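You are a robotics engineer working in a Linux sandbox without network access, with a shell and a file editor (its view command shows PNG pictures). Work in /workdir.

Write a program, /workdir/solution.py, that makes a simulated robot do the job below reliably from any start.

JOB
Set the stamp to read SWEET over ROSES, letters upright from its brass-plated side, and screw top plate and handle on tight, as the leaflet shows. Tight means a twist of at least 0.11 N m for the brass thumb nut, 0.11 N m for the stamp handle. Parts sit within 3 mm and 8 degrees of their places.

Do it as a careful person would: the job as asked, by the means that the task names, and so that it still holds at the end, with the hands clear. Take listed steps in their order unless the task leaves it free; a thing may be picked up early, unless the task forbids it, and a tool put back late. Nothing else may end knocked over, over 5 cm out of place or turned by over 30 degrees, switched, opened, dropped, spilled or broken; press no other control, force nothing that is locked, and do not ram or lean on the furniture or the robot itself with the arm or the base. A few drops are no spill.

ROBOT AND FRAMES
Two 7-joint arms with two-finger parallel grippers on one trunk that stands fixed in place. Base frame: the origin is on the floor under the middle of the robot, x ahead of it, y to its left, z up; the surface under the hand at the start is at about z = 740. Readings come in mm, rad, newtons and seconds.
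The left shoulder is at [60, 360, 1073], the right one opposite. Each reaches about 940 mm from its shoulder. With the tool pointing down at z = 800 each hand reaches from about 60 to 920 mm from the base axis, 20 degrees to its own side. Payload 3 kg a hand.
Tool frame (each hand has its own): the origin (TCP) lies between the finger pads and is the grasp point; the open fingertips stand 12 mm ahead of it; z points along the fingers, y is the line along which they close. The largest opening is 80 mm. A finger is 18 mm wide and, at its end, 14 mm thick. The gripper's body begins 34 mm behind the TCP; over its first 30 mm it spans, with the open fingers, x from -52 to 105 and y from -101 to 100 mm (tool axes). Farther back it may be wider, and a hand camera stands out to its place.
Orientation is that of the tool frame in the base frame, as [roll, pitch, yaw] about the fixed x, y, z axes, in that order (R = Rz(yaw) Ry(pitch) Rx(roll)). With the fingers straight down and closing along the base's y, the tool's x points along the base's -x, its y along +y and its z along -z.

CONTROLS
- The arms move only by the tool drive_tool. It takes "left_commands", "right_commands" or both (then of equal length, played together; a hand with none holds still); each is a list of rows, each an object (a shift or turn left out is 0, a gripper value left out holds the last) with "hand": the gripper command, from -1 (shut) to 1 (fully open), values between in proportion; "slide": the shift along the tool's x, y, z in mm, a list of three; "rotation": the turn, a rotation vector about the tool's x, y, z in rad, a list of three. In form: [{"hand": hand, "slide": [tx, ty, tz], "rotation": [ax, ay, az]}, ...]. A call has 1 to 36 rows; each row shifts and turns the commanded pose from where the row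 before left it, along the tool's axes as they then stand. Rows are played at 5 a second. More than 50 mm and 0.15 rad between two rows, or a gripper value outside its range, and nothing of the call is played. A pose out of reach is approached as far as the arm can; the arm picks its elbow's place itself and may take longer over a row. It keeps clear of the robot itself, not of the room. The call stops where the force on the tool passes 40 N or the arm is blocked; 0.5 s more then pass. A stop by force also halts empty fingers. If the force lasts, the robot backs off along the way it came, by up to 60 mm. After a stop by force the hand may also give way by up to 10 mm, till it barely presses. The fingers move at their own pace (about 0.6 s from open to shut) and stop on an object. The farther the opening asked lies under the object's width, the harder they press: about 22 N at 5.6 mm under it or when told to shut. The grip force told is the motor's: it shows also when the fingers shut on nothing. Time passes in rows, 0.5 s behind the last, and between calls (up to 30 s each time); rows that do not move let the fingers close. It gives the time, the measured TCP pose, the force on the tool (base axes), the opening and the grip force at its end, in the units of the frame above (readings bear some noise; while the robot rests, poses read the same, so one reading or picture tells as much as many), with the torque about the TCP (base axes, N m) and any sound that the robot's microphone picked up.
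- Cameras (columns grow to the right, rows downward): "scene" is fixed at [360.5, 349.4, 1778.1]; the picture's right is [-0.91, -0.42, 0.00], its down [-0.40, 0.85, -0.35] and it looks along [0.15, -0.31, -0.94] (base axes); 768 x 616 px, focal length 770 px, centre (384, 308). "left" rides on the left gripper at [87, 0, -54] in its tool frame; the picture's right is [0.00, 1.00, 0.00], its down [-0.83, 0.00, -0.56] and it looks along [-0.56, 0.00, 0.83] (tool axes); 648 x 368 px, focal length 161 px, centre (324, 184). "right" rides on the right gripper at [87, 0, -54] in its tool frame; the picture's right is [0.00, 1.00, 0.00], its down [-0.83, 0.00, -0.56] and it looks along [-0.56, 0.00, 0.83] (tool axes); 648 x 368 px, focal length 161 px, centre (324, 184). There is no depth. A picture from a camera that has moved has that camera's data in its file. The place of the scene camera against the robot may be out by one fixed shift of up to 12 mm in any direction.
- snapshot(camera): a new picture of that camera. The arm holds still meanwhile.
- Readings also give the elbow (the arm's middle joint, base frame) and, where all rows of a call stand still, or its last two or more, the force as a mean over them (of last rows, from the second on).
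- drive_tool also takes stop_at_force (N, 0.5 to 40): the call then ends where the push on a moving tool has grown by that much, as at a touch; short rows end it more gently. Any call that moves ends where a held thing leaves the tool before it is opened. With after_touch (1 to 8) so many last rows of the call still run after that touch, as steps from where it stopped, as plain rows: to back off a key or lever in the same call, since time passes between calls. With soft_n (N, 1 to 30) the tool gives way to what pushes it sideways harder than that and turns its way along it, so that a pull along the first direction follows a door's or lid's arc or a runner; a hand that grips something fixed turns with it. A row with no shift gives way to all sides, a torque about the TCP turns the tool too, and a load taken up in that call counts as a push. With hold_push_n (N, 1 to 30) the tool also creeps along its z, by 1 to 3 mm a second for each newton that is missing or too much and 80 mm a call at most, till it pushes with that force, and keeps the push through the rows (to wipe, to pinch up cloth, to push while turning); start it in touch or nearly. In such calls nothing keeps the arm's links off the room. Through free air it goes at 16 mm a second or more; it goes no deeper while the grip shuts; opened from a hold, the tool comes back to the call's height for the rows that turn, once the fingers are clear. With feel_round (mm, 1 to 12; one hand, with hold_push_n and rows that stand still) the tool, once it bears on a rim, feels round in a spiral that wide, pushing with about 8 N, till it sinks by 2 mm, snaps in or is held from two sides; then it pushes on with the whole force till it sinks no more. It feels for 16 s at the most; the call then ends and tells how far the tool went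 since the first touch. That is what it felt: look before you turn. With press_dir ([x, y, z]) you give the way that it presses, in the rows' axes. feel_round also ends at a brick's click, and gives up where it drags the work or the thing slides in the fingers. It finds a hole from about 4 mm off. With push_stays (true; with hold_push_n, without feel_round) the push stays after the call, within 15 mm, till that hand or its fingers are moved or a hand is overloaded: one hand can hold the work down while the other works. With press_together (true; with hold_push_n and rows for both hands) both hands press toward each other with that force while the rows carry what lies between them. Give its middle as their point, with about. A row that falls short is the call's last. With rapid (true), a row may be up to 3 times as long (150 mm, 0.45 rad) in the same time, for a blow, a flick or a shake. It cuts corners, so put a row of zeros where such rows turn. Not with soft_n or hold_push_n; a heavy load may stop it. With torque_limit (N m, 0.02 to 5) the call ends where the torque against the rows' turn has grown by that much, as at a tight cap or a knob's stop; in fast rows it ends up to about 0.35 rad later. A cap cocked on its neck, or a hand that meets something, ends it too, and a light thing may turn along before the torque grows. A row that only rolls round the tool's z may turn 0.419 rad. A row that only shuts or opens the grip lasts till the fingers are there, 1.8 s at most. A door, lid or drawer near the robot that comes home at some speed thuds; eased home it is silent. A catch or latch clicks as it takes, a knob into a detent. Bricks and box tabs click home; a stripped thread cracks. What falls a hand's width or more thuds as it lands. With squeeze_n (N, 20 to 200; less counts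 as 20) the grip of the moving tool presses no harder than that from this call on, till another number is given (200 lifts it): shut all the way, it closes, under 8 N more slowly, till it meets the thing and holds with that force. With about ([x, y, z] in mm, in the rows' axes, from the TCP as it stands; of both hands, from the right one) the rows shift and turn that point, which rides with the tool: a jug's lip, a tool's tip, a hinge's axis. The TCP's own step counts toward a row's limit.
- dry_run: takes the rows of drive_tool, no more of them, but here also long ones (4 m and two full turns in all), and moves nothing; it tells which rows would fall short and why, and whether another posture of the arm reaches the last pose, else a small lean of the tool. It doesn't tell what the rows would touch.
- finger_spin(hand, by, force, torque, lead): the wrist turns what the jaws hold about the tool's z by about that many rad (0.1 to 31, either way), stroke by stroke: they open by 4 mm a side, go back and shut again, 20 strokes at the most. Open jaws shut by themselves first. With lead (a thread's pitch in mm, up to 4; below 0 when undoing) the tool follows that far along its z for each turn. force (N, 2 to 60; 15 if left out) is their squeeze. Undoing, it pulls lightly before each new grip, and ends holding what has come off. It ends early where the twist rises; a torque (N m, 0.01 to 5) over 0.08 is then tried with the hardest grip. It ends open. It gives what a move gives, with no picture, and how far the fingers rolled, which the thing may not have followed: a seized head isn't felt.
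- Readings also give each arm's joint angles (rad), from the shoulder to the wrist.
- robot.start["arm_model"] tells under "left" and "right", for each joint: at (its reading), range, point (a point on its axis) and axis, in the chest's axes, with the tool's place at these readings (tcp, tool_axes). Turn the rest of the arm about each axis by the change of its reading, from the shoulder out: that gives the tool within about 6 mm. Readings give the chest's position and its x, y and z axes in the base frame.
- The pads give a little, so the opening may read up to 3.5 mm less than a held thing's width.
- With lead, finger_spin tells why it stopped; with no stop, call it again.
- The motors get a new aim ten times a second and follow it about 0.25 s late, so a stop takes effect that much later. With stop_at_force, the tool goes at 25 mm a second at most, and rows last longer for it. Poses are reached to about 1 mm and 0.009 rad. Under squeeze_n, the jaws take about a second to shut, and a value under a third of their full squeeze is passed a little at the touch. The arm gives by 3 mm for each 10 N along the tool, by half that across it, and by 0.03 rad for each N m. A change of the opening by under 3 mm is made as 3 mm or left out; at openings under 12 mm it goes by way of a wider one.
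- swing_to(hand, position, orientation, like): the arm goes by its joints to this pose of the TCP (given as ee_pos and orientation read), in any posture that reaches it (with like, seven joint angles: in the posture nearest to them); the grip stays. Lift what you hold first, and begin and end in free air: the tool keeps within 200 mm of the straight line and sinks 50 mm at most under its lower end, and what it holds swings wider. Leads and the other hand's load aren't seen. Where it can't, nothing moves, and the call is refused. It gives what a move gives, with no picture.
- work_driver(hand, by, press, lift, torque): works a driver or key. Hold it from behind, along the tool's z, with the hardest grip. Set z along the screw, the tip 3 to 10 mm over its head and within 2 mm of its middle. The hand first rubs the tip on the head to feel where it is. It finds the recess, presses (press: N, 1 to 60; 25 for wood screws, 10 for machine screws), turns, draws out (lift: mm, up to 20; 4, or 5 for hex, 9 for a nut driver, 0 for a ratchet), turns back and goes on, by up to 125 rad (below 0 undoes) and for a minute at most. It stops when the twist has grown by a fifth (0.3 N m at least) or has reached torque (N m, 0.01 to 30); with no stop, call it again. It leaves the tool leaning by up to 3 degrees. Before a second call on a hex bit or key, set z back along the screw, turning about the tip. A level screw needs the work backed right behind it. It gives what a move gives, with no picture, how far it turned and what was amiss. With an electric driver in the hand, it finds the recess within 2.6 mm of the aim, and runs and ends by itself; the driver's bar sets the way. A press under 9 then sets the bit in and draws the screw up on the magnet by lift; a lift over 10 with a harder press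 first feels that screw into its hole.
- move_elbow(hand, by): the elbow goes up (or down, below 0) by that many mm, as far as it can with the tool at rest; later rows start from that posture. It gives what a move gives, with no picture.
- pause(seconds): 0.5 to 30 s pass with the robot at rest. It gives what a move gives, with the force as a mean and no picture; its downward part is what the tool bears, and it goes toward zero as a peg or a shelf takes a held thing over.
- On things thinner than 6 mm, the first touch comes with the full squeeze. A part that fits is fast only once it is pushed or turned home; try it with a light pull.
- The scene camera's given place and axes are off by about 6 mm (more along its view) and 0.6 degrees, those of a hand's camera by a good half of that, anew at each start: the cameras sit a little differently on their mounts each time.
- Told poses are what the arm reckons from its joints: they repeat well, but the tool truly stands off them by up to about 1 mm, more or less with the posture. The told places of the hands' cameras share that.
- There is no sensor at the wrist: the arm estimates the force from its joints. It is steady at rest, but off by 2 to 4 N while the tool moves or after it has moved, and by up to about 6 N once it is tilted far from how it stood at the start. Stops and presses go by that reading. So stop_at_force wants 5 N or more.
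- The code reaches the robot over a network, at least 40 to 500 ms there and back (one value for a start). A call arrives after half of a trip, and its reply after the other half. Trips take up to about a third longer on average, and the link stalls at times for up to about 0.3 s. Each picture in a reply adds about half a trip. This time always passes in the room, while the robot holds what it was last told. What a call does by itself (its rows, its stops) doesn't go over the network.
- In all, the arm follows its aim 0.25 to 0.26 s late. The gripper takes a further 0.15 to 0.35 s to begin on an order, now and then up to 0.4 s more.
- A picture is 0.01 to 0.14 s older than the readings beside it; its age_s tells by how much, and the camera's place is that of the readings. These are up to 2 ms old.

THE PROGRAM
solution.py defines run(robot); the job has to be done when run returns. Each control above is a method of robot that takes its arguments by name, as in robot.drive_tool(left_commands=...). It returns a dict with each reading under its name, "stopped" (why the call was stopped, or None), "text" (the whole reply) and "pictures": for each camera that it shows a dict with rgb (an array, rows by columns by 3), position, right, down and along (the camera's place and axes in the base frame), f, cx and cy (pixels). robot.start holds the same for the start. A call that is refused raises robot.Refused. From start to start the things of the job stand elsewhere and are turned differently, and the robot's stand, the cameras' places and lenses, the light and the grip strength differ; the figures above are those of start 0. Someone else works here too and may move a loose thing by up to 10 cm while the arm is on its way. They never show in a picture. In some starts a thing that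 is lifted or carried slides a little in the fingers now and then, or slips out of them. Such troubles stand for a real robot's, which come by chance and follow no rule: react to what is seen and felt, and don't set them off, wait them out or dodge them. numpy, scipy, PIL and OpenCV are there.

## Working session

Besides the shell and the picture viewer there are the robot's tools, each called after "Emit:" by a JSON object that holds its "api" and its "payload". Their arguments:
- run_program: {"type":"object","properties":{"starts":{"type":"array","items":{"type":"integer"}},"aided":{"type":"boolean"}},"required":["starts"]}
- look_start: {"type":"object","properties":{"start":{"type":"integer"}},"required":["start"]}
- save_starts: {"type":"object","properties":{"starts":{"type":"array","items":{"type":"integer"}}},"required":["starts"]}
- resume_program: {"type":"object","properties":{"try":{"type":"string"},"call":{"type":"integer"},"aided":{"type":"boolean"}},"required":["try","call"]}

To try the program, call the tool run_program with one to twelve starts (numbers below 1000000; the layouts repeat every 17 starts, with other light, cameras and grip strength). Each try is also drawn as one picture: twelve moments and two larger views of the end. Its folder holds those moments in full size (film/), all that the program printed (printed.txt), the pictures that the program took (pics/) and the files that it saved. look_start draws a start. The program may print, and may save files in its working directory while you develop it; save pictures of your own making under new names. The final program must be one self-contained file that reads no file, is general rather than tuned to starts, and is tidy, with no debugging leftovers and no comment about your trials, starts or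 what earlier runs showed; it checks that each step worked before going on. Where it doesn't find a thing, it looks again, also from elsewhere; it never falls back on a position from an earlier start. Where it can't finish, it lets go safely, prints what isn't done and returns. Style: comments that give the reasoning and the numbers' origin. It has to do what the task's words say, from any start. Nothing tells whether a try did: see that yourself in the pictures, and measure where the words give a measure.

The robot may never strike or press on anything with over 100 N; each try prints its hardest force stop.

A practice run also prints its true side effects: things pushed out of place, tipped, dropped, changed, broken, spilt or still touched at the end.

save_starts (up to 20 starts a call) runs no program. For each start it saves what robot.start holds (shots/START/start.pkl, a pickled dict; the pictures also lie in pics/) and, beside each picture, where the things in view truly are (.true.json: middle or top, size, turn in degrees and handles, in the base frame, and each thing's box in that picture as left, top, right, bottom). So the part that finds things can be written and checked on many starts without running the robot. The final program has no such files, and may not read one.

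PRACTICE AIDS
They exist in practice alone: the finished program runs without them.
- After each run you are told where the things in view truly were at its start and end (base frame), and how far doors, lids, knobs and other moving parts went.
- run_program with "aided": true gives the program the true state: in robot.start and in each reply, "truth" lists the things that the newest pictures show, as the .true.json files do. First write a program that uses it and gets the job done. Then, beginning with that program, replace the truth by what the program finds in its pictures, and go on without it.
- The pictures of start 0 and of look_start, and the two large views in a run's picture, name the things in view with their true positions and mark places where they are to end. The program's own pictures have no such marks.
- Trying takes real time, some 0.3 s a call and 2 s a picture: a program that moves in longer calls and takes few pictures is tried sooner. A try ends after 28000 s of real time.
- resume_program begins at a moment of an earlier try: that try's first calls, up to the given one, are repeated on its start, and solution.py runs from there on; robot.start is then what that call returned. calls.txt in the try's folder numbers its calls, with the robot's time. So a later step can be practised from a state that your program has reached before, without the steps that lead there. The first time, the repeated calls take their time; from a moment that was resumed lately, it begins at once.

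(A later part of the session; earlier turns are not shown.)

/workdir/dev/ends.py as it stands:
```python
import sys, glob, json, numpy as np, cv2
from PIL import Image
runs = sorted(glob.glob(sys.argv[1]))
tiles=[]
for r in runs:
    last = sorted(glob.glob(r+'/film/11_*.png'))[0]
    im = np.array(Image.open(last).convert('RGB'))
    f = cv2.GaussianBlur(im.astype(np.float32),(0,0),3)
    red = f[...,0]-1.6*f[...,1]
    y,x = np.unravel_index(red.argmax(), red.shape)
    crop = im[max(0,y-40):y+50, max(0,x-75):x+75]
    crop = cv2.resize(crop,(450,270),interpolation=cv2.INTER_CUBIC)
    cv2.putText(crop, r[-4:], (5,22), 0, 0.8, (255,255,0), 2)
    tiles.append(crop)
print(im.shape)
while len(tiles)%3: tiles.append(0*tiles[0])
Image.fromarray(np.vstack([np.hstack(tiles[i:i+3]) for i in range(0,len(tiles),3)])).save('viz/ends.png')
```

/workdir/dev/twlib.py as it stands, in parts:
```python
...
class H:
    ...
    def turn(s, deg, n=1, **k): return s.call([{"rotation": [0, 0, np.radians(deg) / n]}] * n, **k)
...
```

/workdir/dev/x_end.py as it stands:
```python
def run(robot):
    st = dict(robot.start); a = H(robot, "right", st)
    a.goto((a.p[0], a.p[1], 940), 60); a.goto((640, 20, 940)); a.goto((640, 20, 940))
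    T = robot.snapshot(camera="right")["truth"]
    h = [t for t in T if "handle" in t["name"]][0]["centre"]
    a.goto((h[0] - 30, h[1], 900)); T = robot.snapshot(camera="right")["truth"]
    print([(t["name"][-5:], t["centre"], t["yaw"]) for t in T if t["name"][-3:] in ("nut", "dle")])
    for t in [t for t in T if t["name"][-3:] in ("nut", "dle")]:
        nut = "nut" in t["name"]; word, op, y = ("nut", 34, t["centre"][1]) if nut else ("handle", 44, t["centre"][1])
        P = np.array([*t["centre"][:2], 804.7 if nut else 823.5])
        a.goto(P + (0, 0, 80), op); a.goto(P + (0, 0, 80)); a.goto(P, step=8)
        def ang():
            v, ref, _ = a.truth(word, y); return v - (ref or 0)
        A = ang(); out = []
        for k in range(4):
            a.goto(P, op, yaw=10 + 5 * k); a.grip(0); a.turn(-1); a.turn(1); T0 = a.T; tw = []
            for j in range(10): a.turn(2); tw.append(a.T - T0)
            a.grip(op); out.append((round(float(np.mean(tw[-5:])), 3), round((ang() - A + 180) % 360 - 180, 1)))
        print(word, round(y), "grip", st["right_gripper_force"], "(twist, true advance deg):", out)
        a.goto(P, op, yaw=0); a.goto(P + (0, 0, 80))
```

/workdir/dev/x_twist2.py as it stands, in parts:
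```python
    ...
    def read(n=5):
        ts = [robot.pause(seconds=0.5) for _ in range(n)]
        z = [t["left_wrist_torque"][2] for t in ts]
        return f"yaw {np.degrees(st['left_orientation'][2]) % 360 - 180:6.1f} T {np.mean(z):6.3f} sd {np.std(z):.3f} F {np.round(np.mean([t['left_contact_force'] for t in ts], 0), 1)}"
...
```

```bash
cd /workdir; python3 - <<'EOF'
s=open('dev/x_end.py').read()
s=s.replace("a.turn(-1); a.turn(1); T0 = a.T; tw = []","G = st['right_gripper_force']; T0 = a.T; tw = []").replace('st["right_gripper_force"], "(tw','G, "(tw')
s=s.replace("for j in range(10): a.turn(2)","for j in range(14): a.turn(2)").replace("tw[-5:]","tw[-8:]")
open('dev/x_end.py','w').write(s)
EOF
cat dev/twlib.py dev/x_end.py > solution.py; python3 -m py_compile solution.py; tail -1 runs/051_start3020/calls.txt; grep -n finger_spin runs/051_start3020/calls.txt | tr '\n' ' '; echo; grep -n finger_spin runs/053_start4040/calls.txt | tr '\n' ' '
```

```text
604 1368.8 s drive_tool
356:356 533.5 s finger_spin 367:367 614.1 s finger_spin 377:377 691.3 s finger_spin 387:387 748.0 s finger_spin 416:416 820.7 s finger_spin 427:427 897.3 s finger_spin 437:437 972.1 s finger_spin 447:447 997.3 s finger_spin 579:579 1239.7 s finger_spin 587:587 1327.8 s finger_spin 595:595 1353.3 s finger_spin 
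343:343 573.6 s finger_spin 354:354 656.3 s finger_spin 364:364 740.0 s finger_spin 374:374 782.4 s finger_spin 406:406 861.8 s finger_spin 417:417 941.4 s finger_spin 427:427 1018.7 s finger_spin 437:437 1046.5 s finger_spin 574:574 1329.1 s finger_spin 582:582 1423.2 s finger_spin 590:590 1451.4 s finger_spin 
```

Emit:
{"api": "resume_program", "payload": {"try": "051_start3020", "call": 604, "aided": true}}

```text
start 3020: the program ran to its end; ended at 1574 s after 240 calls; force stops 0; side effects: none; picture: runs/054_start3020/film.png
truly, at the start (base frame, mm): letter block middle [662.0, -292.0, 765.0], turned -82.0 degrees; letter block middle [619.0, 241.0, 765.0], turned 159.0 degrees; letter block middle [564.0, -272.0, 765.0], turned -170.0 degrees; letter block middle [658.0, -90.0, 765.0], turned 62.0 degrees; letter block middle [597.0, 179.0, 765.0], turned 108.0 degrees; letter block middle [733.0, -307.0, 765.0], turned -173.0 degrees; letter block middle [774.0, 123.0, 765.0], turned -55.0 degrees; letter block middle [595.0, 99.0, 765.0], turned -74.0 degrees; letter block middle [576.0, -128.0, 765.0], turned -75.0 degrees; letter block middle [540.0, 117.0, 765.0], turned -120.0 degrees; clear top plate middle [597.0, -10.0, 764.0], turned -90.0 degrees; brass thumb nut middle [647.0, 281.0, 756.0], turned 112.0 degrees; brass thumb nut middle [583.0, 248.0, 756.0], turned 97.0 degrees; stamp handle middle [622.0, -219.0, 763.0], turned 4.0 degrees; stamp project board middle [667.0, -10.0, 748.0], turned -90.0 degrees; stamp holder middle [722.0, -10.0, 773.0], turned -90.0 degrees
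truly, at the end (base frame, mm): letter block middle [705.0, -54.0, 767.0], turned -91.0 degrees; letter block middle [739.0, 11.0, 767.0], turned -91.0 degrees; letter block middle [705.0, -32.0, 767.0], turned -90.0 degrees; letter block middle [739.0, -33.0, 767.0], turned -91.0 degrees; letter block middle [739.0, -55.0, 767.0], turned -91.0 degrees; letter block middle [706.0, 33.0, 767.0], turned -90.0 degrees; letter block middle [705.0, 11.0, 767.0], turned -91.0 degrees; letter block middle [740.0, 33.0, 767.0], turned -91.0 degrees; letter block middle [739.0, -11.0, 767.0], turned -91.0 degrees; letter block middle [705.0, -11.0, 767.0], turned -90.0 degrees; clear top plate middle [723.0, -10.0, 790.0], turned -91.0 degrees; brass thumb nut middle [723.0, 57.0, 796.0], turned 79.0 degrees; brass thumb nut middle [722.0, -77.0, 796.0], turned 39.0 degrees; stamp handle middle [723.0, -10.0, 810.0], turned -166.0 degrees; stamp holder middle [722.0, -10.0, 773.0], turned -91.0 degrees; stamp project board middle [667.0, -10.0, 748.0], turned -90.0 degrees
[('b nut', [722.0, 57.0, 796.0], 87.0), ('b nut', [722.0, -77.0, 796.0], 47.0), ('andle', [723.0, -9.0, 810.0], -165.0)]
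nut 57 grip 39.3 (twist, true advance deg): [(0.158, -1.7), (0.054, -4.4), (0.169, -6.4), (0.27, -7.4)]
nut -77 grip 38.7 (twist, true advance deg): [(0.086, -0.8), (-0.003, -2.8), (0.137, -4.8), (0.273, -7.8)]
handle -9 grip 38.9 (twist, true advance deg): [(0.485, -0.1), (0.427, 0.0), (0.135, 0.0), (0.196, 0.0)]
```

```bash
cd /workdir; cp dev/solution_v32.py solution.py
```

```text
(no output)
```

```bash
cd /workdir; cmp solution.py runs/053_start4043/solution.py && cmp solution.py runs/051_start3020/solution.py && echo "solution.py is the tested file"; cat runs/051_*/printed.txt runs/053_*/printed.txt | sed 's/^At [^:]*: //' | sort | uniq -c; grep -l "slipped out" runs/05[13]_*/printed.txt; python3 dev/ends.py 'runs/053_*'
```

```text
solution.py is the tested file
     24 The stamp is set and screwed tight.
      1 the block has slid in the fingers.
     10 the block is not where it was.
      6 the block slipped out of the fingers.
      1 the grip on the block failed.
      1 the grip on the handle failed.
      1 the handle is not where it was.
      1 the thumb nut is not where it was.
runs/051_start3024/printed.txt
runs/051_start3029/printed.txt
runs/051_start3030/printed.txt
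runs/053_start4032/printed.txt
(400, 640, 3)
```

View /workdir/viz/ends.png

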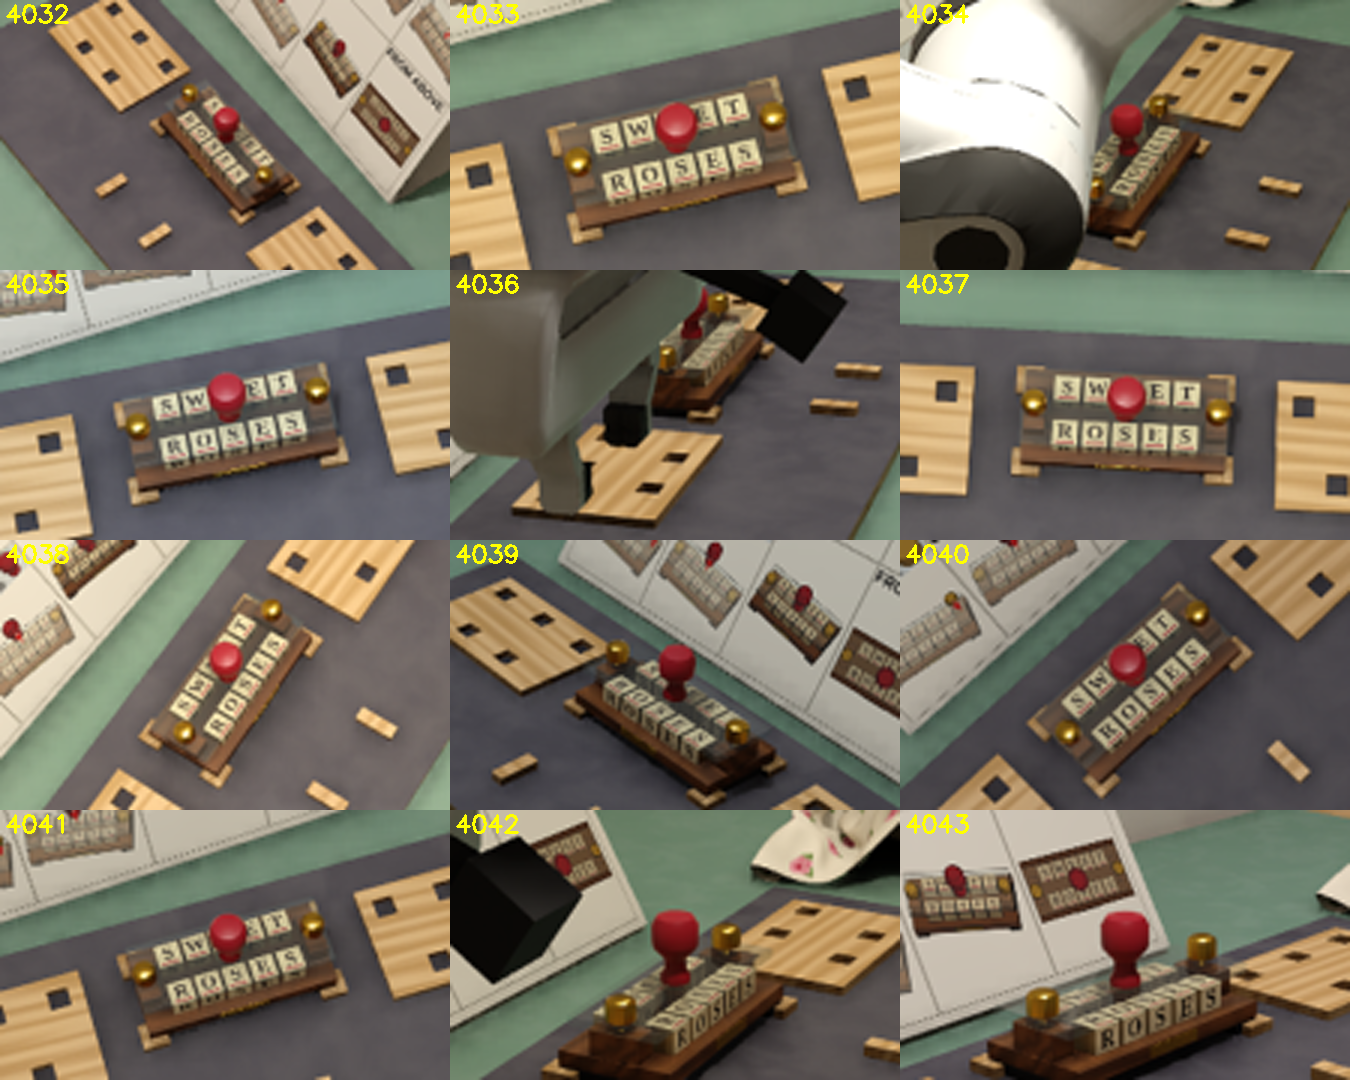

